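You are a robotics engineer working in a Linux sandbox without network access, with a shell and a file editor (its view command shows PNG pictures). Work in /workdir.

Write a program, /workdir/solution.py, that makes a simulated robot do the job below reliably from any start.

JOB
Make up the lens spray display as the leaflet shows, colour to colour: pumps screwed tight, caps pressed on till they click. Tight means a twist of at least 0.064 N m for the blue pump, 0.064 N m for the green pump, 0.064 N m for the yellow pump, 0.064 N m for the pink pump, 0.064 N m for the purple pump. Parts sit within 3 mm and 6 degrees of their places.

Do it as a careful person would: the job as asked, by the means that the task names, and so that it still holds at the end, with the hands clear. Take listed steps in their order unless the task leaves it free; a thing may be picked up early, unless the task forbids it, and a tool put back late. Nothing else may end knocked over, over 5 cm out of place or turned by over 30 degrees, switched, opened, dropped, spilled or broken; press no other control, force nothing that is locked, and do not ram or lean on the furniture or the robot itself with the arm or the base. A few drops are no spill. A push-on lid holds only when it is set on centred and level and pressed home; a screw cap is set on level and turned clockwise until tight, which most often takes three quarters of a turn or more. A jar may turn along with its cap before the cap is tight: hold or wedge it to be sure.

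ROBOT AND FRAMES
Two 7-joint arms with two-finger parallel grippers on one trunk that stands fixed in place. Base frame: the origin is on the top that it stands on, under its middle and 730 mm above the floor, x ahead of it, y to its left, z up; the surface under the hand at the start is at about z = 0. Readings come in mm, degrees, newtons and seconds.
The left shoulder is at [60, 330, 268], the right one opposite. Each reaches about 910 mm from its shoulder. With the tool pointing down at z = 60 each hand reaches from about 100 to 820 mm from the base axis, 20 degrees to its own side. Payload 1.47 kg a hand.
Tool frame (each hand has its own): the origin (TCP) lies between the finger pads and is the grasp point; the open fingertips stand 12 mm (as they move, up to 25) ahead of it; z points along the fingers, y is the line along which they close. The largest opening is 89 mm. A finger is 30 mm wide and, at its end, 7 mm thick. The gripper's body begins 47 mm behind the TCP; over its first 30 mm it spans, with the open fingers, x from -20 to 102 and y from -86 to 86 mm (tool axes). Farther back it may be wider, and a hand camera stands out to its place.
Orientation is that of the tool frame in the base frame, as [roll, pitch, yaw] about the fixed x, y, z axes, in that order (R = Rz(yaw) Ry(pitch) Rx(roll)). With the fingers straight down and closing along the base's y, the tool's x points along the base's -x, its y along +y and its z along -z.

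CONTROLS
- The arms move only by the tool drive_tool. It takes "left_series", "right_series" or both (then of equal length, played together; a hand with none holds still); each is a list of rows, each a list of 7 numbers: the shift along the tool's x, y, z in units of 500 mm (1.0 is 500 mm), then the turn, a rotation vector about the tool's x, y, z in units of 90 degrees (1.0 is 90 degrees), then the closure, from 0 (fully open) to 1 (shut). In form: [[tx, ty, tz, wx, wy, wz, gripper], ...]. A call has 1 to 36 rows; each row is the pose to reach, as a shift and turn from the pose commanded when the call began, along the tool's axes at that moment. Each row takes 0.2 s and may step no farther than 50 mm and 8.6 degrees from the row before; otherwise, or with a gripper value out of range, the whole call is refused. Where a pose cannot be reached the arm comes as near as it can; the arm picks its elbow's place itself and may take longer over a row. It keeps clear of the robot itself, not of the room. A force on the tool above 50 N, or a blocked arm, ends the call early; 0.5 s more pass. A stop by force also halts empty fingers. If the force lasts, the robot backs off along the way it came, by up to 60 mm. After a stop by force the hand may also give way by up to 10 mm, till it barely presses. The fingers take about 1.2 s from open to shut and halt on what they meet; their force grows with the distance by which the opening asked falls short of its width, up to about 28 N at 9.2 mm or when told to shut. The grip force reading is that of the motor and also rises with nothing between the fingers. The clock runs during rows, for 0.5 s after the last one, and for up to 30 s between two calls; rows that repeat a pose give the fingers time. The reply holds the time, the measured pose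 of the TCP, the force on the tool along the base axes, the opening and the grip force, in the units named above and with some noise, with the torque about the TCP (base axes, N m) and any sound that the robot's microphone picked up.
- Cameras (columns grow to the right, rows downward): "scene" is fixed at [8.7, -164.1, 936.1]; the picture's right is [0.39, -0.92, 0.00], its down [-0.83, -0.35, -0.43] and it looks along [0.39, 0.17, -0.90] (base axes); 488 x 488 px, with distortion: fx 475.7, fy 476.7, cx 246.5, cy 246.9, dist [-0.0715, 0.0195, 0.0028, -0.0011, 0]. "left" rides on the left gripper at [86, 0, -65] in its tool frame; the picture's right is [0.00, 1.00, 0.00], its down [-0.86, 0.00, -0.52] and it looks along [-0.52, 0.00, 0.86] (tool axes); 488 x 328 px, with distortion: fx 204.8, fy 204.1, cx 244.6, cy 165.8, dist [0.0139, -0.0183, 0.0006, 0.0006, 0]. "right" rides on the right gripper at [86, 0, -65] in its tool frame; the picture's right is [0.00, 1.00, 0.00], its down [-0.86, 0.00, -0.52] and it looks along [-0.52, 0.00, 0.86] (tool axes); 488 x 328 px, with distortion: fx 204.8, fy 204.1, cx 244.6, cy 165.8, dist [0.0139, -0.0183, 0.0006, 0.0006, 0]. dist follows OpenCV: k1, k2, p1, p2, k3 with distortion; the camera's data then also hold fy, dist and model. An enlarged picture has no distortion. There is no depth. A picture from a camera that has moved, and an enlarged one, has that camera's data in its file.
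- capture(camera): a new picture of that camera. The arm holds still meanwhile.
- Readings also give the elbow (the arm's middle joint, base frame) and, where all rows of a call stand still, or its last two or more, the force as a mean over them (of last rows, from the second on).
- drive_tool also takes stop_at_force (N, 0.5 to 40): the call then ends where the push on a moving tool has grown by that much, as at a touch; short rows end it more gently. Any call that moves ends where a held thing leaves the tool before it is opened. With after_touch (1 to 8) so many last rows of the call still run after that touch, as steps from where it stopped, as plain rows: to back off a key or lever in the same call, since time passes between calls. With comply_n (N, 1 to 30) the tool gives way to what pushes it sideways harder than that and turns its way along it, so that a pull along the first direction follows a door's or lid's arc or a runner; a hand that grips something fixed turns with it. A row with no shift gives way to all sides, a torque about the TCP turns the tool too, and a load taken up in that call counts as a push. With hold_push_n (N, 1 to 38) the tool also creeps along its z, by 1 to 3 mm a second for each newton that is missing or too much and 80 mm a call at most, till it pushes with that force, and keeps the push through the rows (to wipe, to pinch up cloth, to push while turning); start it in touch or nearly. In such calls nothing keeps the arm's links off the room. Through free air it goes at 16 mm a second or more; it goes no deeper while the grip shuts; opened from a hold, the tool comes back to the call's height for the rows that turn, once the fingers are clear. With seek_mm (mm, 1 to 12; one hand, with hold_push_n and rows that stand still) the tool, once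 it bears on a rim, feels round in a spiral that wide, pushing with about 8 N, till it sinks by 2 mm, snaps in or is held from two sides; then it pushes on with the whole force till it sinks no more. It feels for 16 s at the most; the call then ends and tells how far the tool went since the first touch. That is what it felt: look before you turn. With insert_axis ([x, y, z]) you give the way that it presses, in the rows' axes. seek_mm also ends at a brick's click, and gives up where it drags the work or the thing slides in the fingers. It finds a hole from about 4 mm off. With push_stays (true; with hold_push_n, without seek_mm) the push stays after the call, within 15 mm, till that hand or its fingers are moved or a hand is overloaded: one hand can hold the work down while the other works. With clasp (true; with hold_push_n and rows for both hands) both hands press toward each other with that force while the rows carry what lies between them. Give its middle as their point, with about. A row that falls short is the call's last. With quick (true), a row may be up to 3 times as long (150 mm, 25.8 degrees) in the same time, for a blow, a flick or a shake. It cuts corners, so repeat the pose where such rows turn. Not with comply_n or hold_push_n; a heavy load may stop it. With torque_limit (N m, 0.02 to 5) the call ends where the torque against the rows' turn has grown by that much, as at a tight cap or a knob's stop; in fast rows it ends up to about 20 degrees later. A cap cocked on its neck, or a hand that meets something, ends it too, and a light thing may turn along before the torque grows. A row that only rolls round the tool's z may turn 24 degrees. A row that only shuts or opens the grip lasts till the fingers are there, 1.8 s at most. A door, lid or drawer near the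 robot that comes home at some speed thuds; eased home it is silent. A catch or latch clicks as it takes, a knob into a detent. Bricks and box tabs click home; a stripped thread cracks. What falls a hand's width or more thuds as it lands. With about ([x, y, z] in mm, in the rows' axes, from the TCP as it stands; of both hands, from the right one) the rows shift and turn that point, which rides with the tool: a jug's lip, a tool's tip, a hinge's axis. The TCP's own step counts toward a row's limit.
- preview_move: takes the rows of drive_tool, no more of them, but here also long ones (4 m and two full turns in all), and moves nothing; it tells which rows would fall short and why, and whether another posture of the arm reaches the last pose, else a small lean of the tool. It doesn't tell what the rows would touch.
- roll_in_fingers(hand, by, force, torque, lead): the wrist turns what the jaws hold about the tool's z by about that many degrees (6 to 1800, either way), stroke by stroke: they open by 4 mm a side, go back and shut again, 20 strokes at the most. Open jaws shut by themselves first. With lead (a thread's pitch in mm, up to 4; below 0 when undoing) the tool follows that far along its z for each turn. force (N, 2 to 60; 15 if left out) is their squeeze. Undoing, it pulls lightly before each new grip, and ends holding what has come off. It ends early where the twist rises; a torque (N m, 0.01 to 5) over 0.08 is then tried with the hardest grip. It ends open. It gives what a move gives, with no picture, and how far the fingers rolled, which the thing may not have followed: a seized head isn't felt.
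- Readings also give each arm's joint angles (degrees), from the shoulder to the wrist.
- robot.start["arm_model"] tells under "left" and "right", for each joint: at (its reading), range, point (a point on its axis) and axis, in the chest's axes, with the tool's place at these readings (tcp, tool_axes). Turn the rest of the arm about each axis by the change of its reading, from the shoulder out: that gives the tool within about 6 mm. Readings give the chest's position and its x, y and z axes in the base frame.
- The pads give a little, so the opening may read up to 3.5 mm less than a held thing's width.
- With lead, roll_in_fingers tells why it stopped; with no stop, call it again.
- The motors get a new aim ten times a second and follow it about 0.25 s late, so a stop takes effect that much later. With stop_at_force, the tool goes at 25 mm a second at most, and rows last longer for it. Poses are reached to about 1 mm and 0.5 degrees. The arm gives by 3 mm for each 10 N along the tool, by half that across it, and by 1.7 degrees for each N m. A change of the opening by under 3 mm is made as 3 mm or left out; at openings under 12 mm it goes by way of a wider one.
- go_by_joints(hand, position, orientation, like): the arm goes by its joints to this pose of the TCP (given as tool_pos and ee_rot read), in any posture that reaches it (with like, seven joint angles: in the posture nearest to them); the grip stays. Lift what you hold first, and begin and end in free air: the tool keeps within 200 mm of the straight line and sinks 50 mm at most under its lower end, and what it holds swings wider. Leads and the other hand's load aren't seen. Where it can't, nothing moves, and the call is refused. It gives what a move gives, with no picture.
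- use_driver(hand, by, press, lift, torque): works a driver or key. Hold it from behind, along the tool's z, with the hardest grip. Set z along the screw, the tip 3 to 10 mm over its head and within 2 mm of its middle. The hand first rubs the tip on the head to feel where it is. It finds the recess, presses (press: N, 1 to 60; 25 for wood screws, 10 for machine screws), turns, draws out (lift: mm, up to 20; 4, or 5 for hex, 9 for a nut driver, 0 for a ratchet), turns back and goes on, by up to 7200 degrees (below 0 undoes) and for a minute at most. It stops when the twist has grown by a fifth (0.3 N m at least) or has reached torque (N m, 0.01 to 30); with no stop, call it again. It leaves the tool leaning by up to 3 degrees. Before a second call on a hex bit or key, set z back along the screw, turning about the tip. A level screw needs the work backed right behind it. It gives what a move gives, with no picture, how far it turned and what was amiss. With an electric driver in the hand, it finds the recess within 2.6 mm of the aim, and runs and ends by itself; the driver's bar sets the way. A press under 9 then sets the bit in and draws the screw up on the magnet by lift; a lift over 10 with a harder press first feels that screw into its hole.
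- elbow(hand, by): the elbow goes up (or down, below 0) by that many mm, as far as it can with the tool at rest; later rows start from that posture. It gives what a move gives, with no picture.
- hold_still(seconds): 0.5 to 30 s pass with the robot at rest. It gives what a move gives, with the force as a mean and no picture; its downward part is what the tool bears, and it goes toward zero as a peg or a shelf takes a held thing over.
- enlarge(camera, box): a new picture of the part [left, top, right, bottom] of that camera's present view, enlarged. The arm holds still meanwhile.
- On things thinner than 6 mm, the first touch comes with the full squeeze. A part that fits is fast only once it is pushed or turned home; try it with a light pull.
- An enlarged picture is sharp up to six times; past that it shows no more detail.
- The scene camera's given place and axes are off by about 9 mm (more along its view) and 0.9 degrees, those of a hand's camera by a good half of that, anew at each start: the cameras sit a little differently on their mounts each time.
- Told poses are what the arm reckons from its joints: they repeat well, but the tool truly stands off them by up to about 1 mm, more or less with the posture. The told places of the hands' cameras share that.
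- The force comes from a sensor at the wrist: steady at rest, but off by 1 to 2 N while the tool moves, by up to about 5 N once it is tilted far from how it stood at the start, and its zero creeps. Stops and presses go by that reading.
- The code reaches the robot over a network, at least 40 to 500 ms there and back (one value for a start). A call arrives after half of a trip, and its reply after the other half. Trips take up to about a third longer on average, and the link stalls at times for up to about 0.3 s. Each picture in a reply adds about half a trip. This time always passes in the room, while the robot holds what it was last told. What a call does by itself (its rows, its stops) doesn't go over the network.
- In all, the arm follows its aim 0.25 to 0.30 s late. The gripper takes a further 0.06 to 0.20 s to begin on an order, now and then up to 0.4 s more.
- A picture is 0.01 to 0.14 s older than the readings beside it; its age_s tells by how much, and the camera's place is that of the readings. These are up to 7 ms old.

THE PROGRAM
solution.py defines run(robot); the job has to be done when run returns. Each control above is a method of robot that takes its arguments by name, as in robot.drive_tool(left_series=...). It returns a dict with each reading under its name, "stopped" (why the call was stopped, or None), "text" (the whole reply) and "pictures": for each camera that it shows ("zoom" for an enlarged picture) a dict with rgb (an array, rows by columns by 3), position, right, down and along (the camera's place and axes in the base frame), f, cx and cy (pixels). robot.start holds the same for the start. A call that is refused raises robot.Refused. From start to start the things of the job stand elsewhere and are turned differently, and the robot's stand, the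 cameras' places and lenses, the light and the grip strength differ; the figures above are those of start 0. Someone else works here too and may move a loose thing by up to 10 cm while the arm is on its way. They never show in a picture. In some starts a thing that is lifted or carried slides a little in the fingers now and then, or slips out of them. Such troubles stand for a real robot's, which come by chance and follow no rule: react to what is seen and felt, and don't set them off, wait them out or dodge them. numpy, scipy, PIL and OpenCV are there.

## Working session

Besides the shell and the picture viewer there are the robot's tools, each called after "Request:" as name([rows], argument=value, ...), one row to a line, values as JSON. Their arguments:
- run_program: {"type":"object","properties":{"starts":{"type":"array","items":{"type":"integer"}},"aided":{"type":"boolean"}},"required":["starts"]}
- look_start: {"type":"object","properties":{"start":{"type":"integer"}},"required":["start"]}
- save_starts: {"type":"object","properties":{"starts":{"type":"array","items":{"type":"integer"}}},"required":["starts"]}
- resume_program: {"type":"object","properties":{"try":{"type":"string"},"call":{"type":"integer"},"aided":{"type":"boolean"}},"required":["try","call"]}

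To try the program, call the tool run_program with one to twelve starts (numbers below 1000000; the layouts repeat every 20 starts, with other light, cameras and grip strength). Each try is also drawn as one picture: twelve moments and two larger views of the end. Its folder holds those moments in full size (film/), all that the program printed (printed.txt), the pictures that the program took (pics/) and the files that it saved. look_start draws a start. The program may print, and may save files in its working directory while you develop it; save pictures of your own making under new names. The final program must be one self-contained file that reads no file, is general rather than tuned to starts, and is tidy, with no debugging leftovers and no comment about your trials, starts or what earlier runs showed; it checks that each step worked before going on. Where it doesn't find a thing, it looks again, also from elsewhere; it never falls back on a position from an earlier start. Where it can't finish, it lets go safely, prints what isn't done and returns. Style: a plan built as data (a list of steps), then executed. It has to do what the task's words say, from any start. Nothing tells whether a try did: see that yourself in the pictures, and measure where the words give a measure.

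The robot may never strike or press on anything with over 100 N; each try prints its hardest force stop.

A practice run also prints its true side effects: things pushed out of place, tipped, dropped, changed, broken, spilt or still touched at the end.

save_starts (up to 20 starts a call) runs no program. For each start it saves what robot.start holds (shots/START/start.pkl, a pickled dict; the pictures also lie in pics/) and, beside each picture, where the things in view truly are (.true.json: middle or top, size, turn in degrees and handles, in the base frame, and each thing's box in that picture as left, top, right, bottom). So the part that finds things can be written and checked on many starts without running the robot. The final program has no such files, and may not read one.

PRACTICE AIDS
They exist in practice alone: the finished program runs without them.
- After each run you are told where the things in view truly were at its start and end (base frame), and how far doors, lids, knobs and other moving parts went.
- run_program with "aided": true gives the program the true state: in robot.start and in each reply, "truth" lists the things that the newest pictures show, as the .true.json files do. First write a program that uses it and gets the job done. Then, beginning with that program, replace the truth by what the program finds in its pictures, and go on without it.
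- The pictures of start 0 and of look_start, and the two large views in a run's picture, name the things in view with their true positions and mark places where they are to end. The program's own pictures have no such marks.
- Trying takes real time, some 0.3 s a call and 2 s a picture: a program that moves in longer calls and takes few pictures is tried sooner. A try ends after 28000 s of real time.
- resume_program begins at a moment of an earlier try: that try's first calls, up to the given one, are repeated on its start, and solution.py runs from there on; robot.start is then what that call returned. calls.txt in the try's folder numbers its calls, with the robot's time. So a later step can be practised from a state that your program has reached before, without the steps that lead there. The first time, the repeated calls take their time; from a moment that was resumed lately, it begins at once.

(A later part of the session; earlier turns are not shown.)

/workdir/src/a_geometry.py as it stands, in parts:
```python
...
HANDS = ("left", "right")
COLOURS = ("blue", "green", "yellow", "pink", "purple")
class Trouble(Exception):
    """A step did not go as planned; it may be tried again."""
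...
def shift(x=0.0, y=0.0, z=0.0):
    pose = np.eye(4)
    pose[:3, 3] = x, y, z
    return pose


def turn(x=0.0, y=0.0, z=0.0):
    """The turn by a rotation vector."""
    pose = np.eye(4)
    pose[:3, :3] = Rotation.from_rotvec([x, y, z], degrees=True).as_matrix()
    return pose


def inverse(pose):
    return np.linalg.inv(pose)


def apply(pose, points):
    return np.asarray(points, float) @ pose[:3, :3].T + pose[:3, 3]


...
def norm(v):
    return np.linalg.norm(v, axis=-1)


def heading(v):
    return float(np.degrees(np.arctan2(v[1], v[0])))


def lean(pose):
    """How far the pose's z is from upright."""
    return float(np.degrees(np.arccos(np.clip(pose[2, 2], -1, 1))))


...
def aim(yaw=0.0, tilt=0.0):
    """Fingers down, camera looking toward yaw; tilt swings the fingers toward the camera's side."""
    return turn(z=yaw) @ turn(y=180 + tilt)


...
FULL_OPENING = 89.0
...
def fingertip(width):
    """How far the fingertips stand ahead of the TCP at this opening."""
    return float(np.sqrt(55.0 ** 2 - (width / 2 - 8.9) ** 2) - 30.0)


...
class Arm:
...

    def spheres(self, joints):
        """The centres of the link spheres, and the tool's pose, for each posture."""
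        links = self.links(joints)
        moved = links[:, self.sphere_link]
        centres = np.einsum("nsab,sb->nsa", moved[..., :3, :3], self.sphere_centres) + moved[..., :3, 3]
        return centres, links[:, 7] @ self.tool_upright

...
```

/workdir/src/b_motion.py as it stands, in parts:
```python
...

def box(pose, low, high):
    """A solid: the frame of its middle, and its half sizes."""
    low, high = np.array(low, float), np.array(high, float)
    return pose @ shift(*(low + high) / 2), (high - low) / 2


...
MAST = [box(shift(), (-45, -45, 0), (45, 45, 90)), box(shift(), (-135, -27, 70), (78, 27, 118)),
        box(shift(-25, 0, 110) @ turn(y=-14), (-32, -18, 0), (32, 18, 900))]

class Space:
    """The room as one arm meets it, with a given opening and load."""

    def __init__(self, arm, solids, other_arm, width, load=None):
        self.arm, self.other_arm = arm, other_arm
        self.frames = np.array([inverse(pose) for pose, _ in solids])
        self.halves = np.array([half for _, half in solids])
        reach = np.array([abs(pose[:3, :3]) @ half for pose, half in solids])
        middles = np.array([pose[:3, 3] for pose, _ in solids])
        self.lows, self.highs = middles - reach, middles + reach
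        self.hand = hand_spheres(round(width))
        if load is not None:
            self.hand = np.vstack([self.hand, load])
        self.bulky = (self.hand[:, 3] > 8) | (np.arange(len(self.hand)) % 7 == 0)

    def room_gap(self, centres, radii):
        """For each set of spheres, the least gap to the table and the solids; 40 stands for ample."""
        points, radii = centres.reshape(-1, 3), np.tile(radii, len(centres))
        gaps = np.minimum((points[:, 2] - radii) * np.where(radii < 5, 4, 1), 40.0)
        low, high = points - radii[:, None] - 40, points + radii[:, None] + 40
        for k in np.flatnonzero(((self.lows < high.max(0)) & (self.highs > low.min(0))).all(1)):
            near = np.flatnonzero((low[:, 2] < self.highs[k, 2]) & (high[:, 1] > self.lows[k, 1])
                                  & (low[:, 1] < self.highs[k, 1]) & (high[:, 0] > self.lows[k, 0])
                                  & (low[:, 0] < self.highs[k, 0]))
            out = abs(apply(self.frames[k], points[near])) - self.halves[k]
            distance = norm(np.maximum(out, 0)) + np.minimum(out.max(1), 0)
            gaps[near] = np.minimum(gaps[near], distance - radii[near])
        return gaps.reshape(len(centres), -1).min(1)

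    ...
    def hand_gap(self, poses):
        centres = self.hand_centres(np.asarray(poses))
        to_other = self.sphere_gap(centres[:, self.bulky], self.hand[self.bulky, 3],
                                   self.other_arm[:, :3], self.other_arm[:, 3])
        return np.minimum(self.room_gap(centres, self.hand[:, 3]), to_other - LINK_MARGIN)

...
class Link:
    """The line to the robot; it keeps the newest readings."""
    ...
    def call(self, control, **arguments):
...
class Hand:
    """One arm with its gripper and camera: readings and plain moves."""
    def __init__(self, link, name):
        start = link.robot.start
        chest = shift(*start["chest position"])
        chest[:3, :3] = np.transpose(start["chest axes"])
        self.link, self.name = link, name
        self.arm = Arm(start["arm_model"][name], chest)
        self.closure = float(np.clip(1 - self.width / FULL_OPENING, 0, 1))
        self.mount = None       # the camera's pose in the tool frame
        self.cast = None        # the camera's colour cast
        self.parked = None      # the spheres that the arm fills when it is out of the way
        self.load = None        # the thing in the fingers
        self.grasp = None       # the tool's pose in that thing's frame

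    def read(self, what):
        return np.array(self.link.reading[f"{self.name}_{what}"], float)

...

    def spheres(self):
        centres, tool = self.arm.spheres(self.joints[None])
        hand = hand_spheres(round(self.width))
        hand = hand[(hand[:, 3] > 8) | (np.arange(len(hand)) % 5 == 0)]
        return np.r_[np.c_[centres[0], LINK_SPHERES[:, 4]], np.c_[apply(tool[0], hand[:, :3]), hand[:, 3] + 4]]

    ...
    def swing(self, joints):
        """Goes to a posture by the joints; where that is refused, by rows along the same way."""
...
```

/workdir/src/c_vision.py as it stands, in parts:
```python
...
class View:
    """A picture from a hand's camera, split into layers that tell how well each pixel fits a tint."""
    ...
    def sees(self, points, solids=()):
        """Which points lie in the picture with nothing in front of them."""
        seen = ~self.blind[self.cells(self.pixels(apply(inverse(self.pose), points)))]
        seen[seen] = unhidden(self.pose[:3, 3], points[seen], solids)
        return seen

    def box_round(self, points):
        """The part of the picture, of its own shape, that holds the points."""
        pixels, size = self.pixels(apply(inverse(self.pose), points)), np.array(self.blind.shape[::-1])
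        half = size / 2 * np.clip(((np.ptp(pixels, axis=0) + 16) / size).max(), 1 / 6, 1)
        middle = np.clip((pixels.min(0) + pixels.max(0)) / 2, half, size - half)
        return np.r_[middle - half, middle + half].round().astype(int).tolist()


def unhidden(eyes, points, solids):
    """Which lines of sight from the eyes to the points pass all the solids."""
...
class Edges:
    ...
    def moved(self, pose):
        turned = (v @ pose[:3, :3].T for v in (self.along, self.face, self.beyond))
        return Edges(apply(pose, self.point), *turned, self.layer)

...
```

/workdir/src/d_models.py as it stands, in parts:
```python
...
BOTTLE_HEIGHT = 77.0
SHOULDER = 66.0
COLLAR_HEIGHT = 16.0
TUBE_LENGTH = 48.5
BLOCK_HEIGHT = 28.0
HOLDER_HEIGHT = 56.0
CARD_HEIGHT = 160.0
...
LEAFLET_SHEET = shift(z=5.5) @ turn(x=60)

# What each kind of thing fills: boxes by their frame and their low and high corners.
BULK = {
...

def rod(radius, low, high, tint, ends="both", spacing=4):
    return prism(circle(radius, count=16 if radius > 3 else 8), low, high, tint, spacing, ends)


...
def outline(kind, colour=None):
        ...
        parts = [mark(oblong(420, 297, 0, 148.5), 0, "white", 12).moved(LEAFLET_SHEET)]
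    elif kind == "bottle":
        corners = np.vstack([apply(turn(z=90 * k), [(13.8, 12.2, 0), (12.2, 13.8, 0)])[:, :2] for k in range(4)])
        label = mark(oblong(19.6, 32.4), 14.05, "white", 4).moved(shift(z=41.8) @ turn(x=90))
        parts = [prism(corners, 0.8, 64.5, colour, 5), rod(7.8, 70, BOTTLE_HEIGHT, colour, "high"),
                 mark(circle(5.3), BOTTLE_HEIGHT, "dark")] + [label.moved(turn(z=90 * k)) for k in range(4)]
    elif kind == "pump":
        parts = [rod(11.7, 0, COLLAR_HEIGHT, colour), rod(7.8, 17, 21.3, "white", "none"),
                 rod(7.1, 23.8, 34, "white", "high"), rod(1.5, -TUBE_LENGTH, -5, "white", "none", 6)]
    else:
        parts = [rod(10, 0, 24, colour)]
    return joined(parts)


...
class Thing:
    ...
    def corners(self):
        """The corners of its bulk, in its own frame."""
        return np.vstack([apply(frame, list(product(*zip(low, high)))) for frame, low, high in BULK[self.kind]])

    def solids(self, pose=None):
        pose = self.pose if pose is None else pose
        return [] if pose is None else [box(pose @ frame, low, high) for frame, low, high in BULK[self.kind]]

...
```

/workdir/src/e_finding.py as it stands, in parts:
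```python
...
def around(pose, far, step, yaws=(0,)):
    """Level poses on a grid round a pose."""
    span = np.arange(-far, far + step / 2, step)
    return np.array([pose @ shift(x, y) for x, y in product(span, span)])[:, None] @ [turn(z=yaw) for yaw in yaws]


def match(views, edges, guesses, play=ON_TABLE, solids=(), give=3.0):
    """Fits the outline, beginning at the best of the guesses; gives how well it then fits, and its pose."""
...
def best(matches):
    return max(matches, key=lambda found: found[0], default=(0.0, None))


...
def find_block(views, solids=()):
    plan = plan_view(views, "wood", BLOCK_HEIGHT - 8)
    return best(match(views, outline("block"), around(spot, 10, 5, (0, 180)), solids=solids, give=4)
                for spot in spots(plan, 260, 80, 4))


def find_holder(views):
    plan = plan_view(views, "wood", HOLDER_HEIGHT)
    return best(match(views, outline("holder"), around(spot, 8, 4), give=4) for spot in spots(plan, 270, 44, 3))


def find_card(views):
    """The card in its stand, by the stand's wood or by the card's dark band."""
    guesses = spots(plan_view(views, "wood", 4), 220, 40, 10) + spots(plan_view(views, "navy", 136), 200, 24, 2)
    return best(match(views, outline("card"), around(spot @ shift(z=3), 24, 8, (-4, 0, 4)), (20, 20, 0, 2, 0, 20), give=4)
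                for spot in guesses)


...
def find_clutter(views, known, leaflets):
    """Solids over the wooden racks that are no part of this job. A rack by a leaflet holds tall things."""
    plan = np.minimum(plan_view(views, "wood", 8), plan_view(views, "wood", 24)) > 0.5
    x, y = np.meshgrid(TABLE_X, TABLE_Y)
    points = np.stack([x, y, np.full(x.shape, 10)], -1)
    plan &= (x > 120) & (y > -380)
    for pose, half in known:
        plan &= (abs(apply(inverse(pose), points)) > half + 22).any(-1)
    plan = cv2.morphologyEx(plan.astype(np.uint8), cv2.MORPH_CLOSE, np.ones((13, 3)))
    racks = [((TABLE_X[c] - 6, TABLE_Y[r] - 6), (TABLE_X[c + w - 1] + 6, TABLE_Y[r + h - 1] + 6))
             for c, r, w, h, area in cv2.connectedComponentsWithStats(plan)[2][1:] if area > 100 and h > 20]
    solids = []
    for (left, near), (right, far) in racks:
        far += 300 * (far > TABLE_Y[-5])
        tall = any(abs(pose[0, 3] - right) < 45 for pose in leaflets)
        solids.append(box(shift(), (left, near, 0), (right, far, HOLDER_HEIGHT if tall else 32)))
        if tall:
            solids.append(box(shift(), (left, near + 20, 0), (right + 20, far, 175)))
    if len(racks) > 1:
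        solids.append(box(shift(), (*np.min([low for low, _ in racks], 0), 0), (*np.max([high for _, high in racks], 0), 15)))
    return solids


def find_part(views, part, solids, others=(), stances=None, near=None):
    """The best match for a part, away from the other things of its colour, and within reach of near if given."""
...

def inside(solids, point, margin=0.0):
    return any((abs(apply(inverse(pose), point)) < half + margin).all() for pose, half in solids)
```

```bash
cd /workdir; python3 - <<'EOF'
s=open('src/b_motion.py').read()
s=s.replace('''def box(pose, low, high):
    """A solid: the frame of its middle, and its half sizes."""
    low, high = np.array(low, float), np.array(high, float)
    return pose @ shift(*(low + high) / 2), (high - low) / 2
''','''def box(pose, low, high, is_round=False):
    """A solid: the frame of its middle, its half sizes, and whether it is round about its z."""
    low, high = np.array(low, float), np.array(high, float)
    return pose @ shift(*(low + high) / 2), (high - low) / 2, is_round
''')
s=s.replace('''        self.frames = np.array([inverse(pose) for pose, _ in solids])
        self.halves = np.array([half for _, half in solids])
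        reach = np.array([abs(pose[:3, :3]) @ half for pose, half in solids])
        middles = np.array([pose[:3, 3] for pose, _ in solids])
        self.lows, self.highs = middles - reach, middles + reach
''','''        poses, self.halves, self.is_round = map(np.array, zip(*solids))
        self.frames = inverse(poses)
        reach = np.einsum("nab,nb->na", abs(poses[:, :3, :3]), self.halves)
        self.lows, self.highs = poses[:, :3, 3] - reach, poses[:, :3, 3] + reach
''')
s=s.replace('''            out = abs(apply(self.frames[k], points[near])) - self.halves[k]
''','''            local = abs(apply(self.frames[k], points[near]))
            if self.is_round[k]:
                local[:, 0], local[:, 1] = norm(local[:, :2]), 0
            out = local - self.halves[k]
''')
s=s.replace('''        self.parked = None      # the spheres that the arm fills when it is out of the way
''','''        self.parking = None     # the posture in which the arm is out of the way
''')
s=s.replace('''    def spheres(self):
        centres, tool = self.arm.spheres(self.joints[None])
''','''    def spheres(self, joints):
        centres, tool = self.arm.spheres(joints[None])
''')
open('src/b_motion.py','w').write(s)
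for f in ('c_vision','e_finding'):
    s=open(f'src/{f}.py').read()
    s=s.replace('for pose, half in solids','for pose, half, _ in solids').replace('for pose, half in known','for pose, half, _ in known')
    open(f'src/{f}.py','w').write(s)
s=open('src/d_models.py').read()
a=s.index('# What each kind of thing fills');b=s.index('def rod(')
s=s[:a]+'''
def post(radius, low, high):
    return shift(), (-radius, -radius, low), (radius, radius, high), True


# What each kind of thing fills: the frame of each piece, and its low and high corners.
BULK = {
    "block": [(shift(), (-130, -40, 0), (130, 40, BLOCK_HEIGHT))],
    "holder": [(shift(), (-135, -22, 0), (135, 22, HOLDER_HEIGHT))],
    "stand": [(shift(), (-110, -20, 0), (110, 20, 20))],
    "card": [(shift(), (-100, -1.5, 0), (100, 1.5, CARD_HEIGHT))],
    "leaflet": [(LEAFLET_SHEET, (-210, 0, -8), (210, 297, 0)), (shift(), (-210, 30, 0), (210, 193, 40)),
                (shift(), (-210, 90, 0), (210, 193, 150))],
    "bottle": [(shift(), (-14, -14, 0), (14, 14, SHOULDER)), post(7.8, SHOULDER, BOTTLE_HEIGHT)],
    "pump": [post(11.7, 0, COLLAR_HEIGHT), post(7.5, 0, PUMP_HEIGHT), post(1.5, -TUBE_LENGTH, 0)],
    "cap": [post(10, 0, 24)],
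}


'''+s[b:]
s=s.replace('TUBE_LENGTH = 48.5\n','PUMP_HEIGHT = 34.0\nTUBE_LENGTH = 48.5\n').replace('rod(7.1, 23.8, 34,','rod(7.1, 23.8, PUMP_HEIGHT,')
s=s.replace("for frame, low, high in BULK[self.kind]])","for frame, low, high, *_ in BULK[self.kind]])")
s=s.replace("[box(pose @ frame, low, high) for frame, low, high in BULK[self.kind]]","[box(pose @ frame, *shape) for frame, *shape in BULK[self.kind]]")
open('src/d_models.py','w').write(s)

s=open('src/e_finding.py').read()
s=s.replace('''def inside(solids''','''def match_in_place(views, thing, solids):
    """Fits a thing that has moved little, and only over the table."""
    ground = shift(*thing.pose[:2, 3])
    rest = inverse(ground) @ thing.pose
    spin = 0 if thing.kind in ("pump", "cap") and abs(thing.pose[2, 2]) > 0.7 else 5
    score, pose = match(views, thing.edges.moved(rest), around(ground, 3, 3), (5, 5, 0, 0, 0, spin), solids, 2)
    return score, pose @ rest


def match_in_hand(views, part, tool, grasp, solids):
    """How well a held part is seen, and the grasp as it is. Between the pads a part can slide and tip."""
    edges, play = part.edges.moved(inverse(grasp)), (2, 0.2, 2, 0.2, 2, 0.2)
    slid = [tool @ shift(x, 0, z) @ turn(y=angle)
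            for x, z, angle in product(range(-8, 9, 2), range(-6, 15, 2), range(-24, 25, 4))]
    score, pose = match(views, edges, tool, play, solids, 1.5)
    score, pose = best([(score + 0.05, pose), match(views, edges, slid, play, solids, 1.5)])
    return score, grasp @ inverse(pose) @ tool


def inside(solids''')
open('src/e_finding.py','w').write(s)
EOF
cat > src/f_bench.py <<'EOF'


# ---------------------------------------------------------------- the bench

HOVER = 100.0
SURE, LIKELY, UNLIKELY = 0.45, 0.33, 0.15

# The arms keep over these till the table has been looked at, and over the last on every way through the air.
UNSEEN = [box(shift(), (x, -600, 0), (900, 900, z)) for x, z in ((100, 170), (520, 215), (590, 275))]
LOOSE_THINGS = box(shift(), (100, -450, 0), (700, 450, 85))


def lookout(x, y, z, yaw, tilt):
    """The tool's pose that puts its camera at a place."""
    return shift(x, y, z) @ aim(yaw, tilt) @ shift(-86, 0, 65)


PARKING = {"left": lookout(330, 400, 400, -90, 10), "right": lookout(330, -400, 400, 90, 10)}
LOOKOUTS = {"left": [(480, 130, 420, -15, 22), (330, 60, 370, -70, 22), (190, 130, 370, 25, 22)],
            "right": [(190, -130, 370, -25, 22), (330, -90, 370, 70, 22), (480, -170, 420, 15, 22)]}


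class Bench:
    """The two hands, and what is known of the things on the table."""

    def __init__(self, robot):
        self.link = Link(robot)
        self.hands = [Hand(self.link, name) for name in HANDS]
        self.block, self.holder, self.card = Thing("block"), Thing("holder"), Thing("card")
        self.stand = Thing("stand", base=self.card, lost=False)
        self.parts = {(kind, colour): Thing(kind, colour) for kind in ("bottle", "pump", "cap") for colour in COLOURS}
        self.things = [self.block, self.holder, self.card, self.stand, *self.parts.values()]
        self.fixtures = MAST + UNSEEN
        self.holder_home = None
        self.tight = set()
        self.tours = 0
        self.rng = np.random.default_rng(0)
        for hand in self.hands:
            space = Space(hand.arm, self.fixtures, NO_ARM, FULL_OPENING)
            hand.parking = space.postures([PARKING[hand.name]], hand.joints)[0]

    def solids(self, *without):
        """All that is in the way, but for the things named and those in the hands."""
        without += tuple(hand.load for hand in self.hands)
        return self.fixtures + [solid for thing in self.things if thing not in without for solid in thing.solids()]

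    def move(self, thing, pose):
        """Notes a thing's new pose, and moves along what is fixed to it."""
        for rider in self.things:
            if rider.base is thing and rider.pose is not None:
                rider.pose = pose @ inverse(thing.pose) @ rider.pose
        thing.pose, thing.lost = pose, False

    def other(self, hand):
        return self.hands[hand is self.hands[0]]

    # ---- ways through the air

    def space(self, hand, width, *without):
        """The room of a hand while the other is parked."""
        other = self.other(hand)
        return Space(hand.arm, self.solids(*without), other.spheres(other.parking), width)

    def go(self, hand, postures):
        """Takes the arm, with its load, to the first of the postures that it can get to."""
        other, load, upright = self.other(hand), None, None
        if hand.load:
            load = hand.load.spheres()
            load[:, :3] = apply(inverse(hand.grasp), load[:, :3])
            if hand.load.kind in ("bottle", "card") and lean(hand.pose @ inverse(hand.grasp)) < 15:
                upright = hand.grasp[2, :3]
        space = Space(hand.arm, self.solids() + [LOOSE_THINGS], other.spheres(other.joints), hand.width, load)
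        for posture in postures[:3]:
            route = space.route(hand.joints, posture, self.rng, upright)
            if route is not None:
                for joints in route[1:]:
                    expect_free(hand.swing(joints))
                return
        raise Trouble(f"the {hand.name} arm finds no way there")

    def is_parked(self, hand):
        return abs(hand.joints - hand.parking).max() < 10

    def park(self, hand):
        if not self.is_parked(hand):
            self.go(hand, [hand.parking])

    def travel(self, hand, postures):
        self.park(self.other(hand))
        self.go(hand, postures)

    def nearer_first(self, *poses):
        """The hands, the one on the side of the poses first; the one at work is a little ahead."""
        y = np.mean([pose[1, 3] for pose in poses])
        return sorted(self.hands, key=lambda hand: 60 * self.is_parked(hand) - hand.arm.side * y)

    # ---- looking

    def look(self, hand, *close_ups):
        """A picture from the hand, and an enlarged one round each set of points."""
        wide = View(self.link.call("capture", camera=hand.name)["pictures"][hand.name], hand)
        return [wide] + [self.enlarge(hand, wide.box_round(points)) for points in close_ups]

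    def enlarge(self, hand, part):
        return View(self.link.call("enlarge", camera=hand.name, box=part)["pictures"]["zoom"], hand)

    def tour(self):
        """Takes each hand round its lookouts, placed a little otherwise each time, and gives the views from each."""
        spread = np.array([30, 30, 15, 15, 4]) * (self.tours > 0)
        self.tours += 1
        for hand in self.hands:
            if hand.width < FULL_OPENING - 3:
                hand.grip(FULL_OPENING)
            space = self.space(hand, FULL_OPENING)
            for place in (*LOOKOUTS[hand.name], None):
                if place is None:
                    self.park(hand)
                else:
                    postures = space.postures([lookout(*place + spread * self.rng.uniform(-1, 1, 5))], hand.joints)
                    if not len(postures):
                        continue
                    self.go(hand, postures) if self.holder_home is None else self.travel(hand, postures)
                yield self.look(hand) + [self.enlarge(hand, part) for part in ([0, 0, 298, 200], [190, 0, 488, 200])]

    def find(self, thing, views):
        """The best match for a thing anywhere in the views."""
        if thing.kind == "block":
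            return find_block(views, self.solids(*[rider for rider in self.things if thing in (rider, rider.base)]))
        if thing.kind in ("holder", "card"):
            return find_holder(views) if thing.kind == "holder" else find_card(views)
        others = [part for part in self.parts.values() if part.colour == thing.colour and part is not thing]
        solids = self.solids(thing) + self.held_solids()
        return find_part(views, thing, solids, [part for part in others if not part.lost])

    def held_solids(self):
        return [solid for hand in self.hands if hand.load for solid in hand.load.solids(hand.pose @ inverse(hand.grasp))]

    def refind(self, thing, views, least=LIKELY):
        """Fits a thing anew where it was, or else anywhere in the views; it is lost if it fits less than least."""
        score, pose = 0.0, None
        if thing.pose is not None:
            score, pose = match_in_place(views, thing, self.solids(thing) + self.held_solids())
        if score < least:
            score, pose = best([(score, pose), self.find(thing, views)])
        if score > LIKELY:
            self.move(thing, pose)
        thing.lost = score < least
        return score

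    def watch(self, views, *besides):
        """Follows the loose things that are near and in plain view, since someone may have moved them."""
        wide = views[0]
        for thing in self.things:
            if thing in besides or thing.base or thing.lost or any(hand.load is thing for hand in self.hands):
                continue
            corners = apply(thing.pose, thing.corners)
            near = norm(corners - wide.pose[:3, 3]).min() < 330
            if near and wide.sees(corners, self.solids(thing) + self.held_solids()).mean() > 0.8:
                self.refind(thing, views, UNLIKELY)

    def search(self):
        """Goes round the lookouts till nothing is lost any more."""
        views = []
        for more in self.tour():
            views += more
            for thing in self.things:
                if thing.lost and len(views) > 3:
                    thing.lost = self.refind(thing, views, SURE) < (SURE if len(views) < 24 else LIKELY)
            if not any(thing.lost for thing in self.things):
                break
        self.watch(views)


def expect_free(reply):
    if reply["stopped"]:
        raise Trouble(reply["stopped"])
EOF
git mv 2>/dev/null; mv src/f_grasps.py src/g_grasps.py
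cat > src/g_grasps.py <<'EOF'


# ---------------------------------------------------------------- choosing grasps

@dataclass
class Grip:
    """How a kind of thing is held: its width, the heights on its axis at which the pads may meet it, how far
    the fingers may reach past that point, the turn after which it is the same again, and the tool's most lean."""
    width: float
    heights: tuple
    depths: tuple
    period: int
    most_lean: float = 62.0


GRIPS = {"bottle": Grip(28, (58, 48), (17, 11, 7), 90), "pump": Grip(23, (8, 12), (9.2, 6, 4), 15),
         "cap": Grip(20, (16, 20), (10, 7.5, 5), 15), "card": Grip(3, (150,), (30,), 180, 12),
         "holder": Grip(44, (46,), (14,), 180, 32)}
AMPLE_GAP, LEAST_GAP = 4.0, 1.5


def grasps(thing, pose):
    """Ways to hold a thing at a pose: the tool's poses in the thing's frame, and what each has against it."""
    grip, up = GRIPS[thing.kind], pose[2, :3]
    if abs(up[2]) < 0.7:
        rolls = (0,) if thing.kind == "bottle" else (0, -7.5, 7.5, -15, 15)
        facing = 90 * round(heading(up) / 90) if thing.kind == "bottle" else heading(up)
        turns = [(facing + half + roll, abs(roll)) for half in (0, 180) for roll in rolls]
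    else:
        turns = [(angle, 0) for angle in range(0, 360, grip.period)]
    poses, costs = [], []
    for (angle, roll), tilt in product(turns, range(-180, 180, 10)):
        attitude = aim(angle, tilt)
        down = -up @ attitude[:3, :3]
        if down[2] < np.cos(np.radians(grip.most_lean)):
            continue
        for (k, height), (j, depth) in product(enumerate(grip.heights), enumerate(grip.depths)):
            aside = np.sign(down[0]) * max(0, 15 - depth / max(2 * abs(down[0]), 1e-3))
            behind = (depth - (15 - abs(aside)) * abs(down[0])) / down[2]
            poses.append(shift(z=height) @ attitude @ shift(-aside, 0, behind - fingertip(grip.width)))
            costs.append(roll + 4 * k + 6 * j)
    return np.array(poses), np.array(costs, float)


def spins(thing, pose):
    """The poses at which a thing looks the same as at this one."""
    return np.array([pose @ turn(z=angle) for angle in range(0, 360, GRIPS[thing.kind].period)])


def leaning(tools):
    """What the tool's lean has against each of its poses."""
    angles = np.degrees(np.arccos(np.clip(-tools[..., 2, 2], -1, 1)))
    return np.where(angles < 95, angles ** 2 / 500, np.inf)


def crowding(bench, thing, tools, least_gap, *without):
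    """What the lack of room has against each pose of the tool."""
    space = Space(bench.hands[0].arm, bench.solids(thing, *without), NO_ARM, GRIPS[thing.kind].width + 6)
    gaps = space.hand_gap(tools)
    return np.where(gaps > least_gap, 3 * np.maximum(0, 7 - gaps) + 0.3 * np.maximum(0, 20 - gaps), np.inf)


def hiding(bench, thing, tools, points):
    """What each pose of the tool has against it if its camera would not see the point."""
    return 10 * ~unhidden((tools @ bench.hands[0].mount)[:, :3, 3], points, bench.solids(thing))


def down_to(tool):
    return [shift(z=HOVER) @ tool, tool]


def reaching(bench, hand, thing, *paths):
    """The postures from which a hand can go down to the thing's grasp, or along other straight paths."""
    space = bench.space(hand, GRIPS[thing.kind].width + 6, thing)
    path = [pose for path in paths for pose in path]
    return space.postures(path, hand.joints) if space.hand_gap(path).min() > 0 else []


@dataclass
class Way:
    hand: Hand
    grasp: np.ndarray
    goal: np.ndarray


def best_way(bench, thing, goals, least_gap, start=None):
    """The best hand, grasp and goal to take a thing from its place, or from start, to one of the goals."""
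    holding = [hand for hand in bench.hands if hand.load is thing and start is None]
    start = thing.pose if start is None else start
    holds, costs = (holding[0].grasp[None], np.zeros(1)) if holding else grasps(thing, start)
    costs = costs + leaning(goals @ holds[:, None]).min(1)
    holds, costs = holds[np.isfinite(costs)], costs[np.isfinite(costs)]
    if len(holds) and not holding:
        picks = start @ holds
        costs += leaning(picks) + crowding(bench, thing, picks, least_gap)
        costs += hiding(bench, thing, shift(z=HOVER) @ picks, start[:3, 3] + (0, 0, 5))
    order = [k for k in np.argsort(costs)[:150] if np.isfinite(costs[k])]
    if not order:
        return None
    places = (goals @ holds[order, None]).reshape(-1, 4, 4)
    mouths = np.tile(goals[:, :3, 3] + (0, 0, 21), (len(order), 1))
    totals = np.repeat(costs[order], len(goals)) + crowding(bench, thing, places, least_gap)
    totals += leaning(places) - np.repeat(leaning(places).reshape(len(order), -1).min(1), len(goals))
    totals += hiding(bench, thing, shift(z=25) @ places, mouths)
    known = {}

    def reaches(hand, tool):
        key = hand.name, *np.round(tool[:3, 3] / 60), *np.round(tool[:3, :3].ravel() * 5)
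        if key not in known and len(known) < 80:
            known[key] = len(reaching(bench, hand, thing, down_to(tool))) > 0
        return known.get(key, False)

    hands = holding or bench.nearer_first(start, goals[0])
    totals = totals + 5 * np.arange(len(hands))[:, None]
    for rank, k in zip(*np.unravel_index(np.argsort(totals, axis=None)[:np.isfinite(totals).sum()], totals.shape)):
        hand, grasp = hands[rank], holds[order[k // len(goals)]]
        ends = [places[k]] if holding else [start @ grasp, places[k]]
        if all(reaches(hand, end) for end in ends) and all(len(reaching(bench, hand, thing, down_to(end))) for end in ends):
            return Way(hand, grasp, goals[k % len(goals)])
    return None


def best_opening(bench, hand, thing, tool):
    """The opening that leaves the fingers most room, both to the thing and to what stands round it."""
    width = GRIPS[thing.kind].width
    room = {width + 2 * play: min(play, bench.space(hand, width + 2 * play, thing).hand_gap([tool])[0])
            for play in (3, 4.5, 6, 8, 12)}
    return max(14.0, max(room, key=lambda opening: room[opening] + opening / 20))


def graspable(bench, thing, least_gap, *without):
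    holds, _ = grasps(thing, thing.pose)
    return np.isfinite(crowding(bench, thing, thing.pose @ holds, least_gap, *without)).any()


def free_spots(bench, part):
    """Poses at which a part could rest on the open table; the roomiest and nearest come first."""
    places = np.array([shift(x, y) for x, y in product(range(160, 500, 20), range(-320, 300, 20))])
    space = Space(bench.hands[0].arm, bench.solids(part), NO_ARM, 0)
    room = sum(space.room_gap(places[:, None, :3, 3] + (0, 0, height), np.array([radius])) * weight
               for height, radius, weight in ((45, 5, 1), (100, 60, 0.5)))
    return places, room
EOF
python3 - <<'EOF'
s=open('/workdir/src/b_motion.py').read()
s=s.replace('''

class Space:''','''NO_ARM = np.array([[0, 0, 5000, 1.0]])


class Space:''',1)
open('/workdir/src/b_motion.py','w').write(s)
EOF
sed -n 1,25p src/b_motion.py
```

```text
# ---------------------------------------------------------------- keeping clear

LINK_MARGIN = 8.0
TRAVEL_MARGIN = 14.0
JOINT_SLACK = 8.0
MOST_LEAN_OF_BOTTLE = 25.0


def box(pose, low, high, is_round=False):
    """A solid: the frame of its middle, its half sizes, and whether it is round about its z."""
    low, high = np.array(low, float), np.array(high, float)
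    return pose @ shift(*(low + high) / 2), (high - low) / 2, is_round


# The camera mast on the trunk.
MAST = [box(shift(), (-45, -45, 0), (45, 45, 90)), box(shift(), (-135, -27, 70), (78, 27, 118)),
        box(shift(-25, 0, 110) @ turn(y=-14), (-32, -18, 0), (32, 18, 900))]
NO_ARM = np.array([[0, 0, 5000, 1.0]])


class Space:
    """The room as one arm meets it, with a given opening and load."""
```

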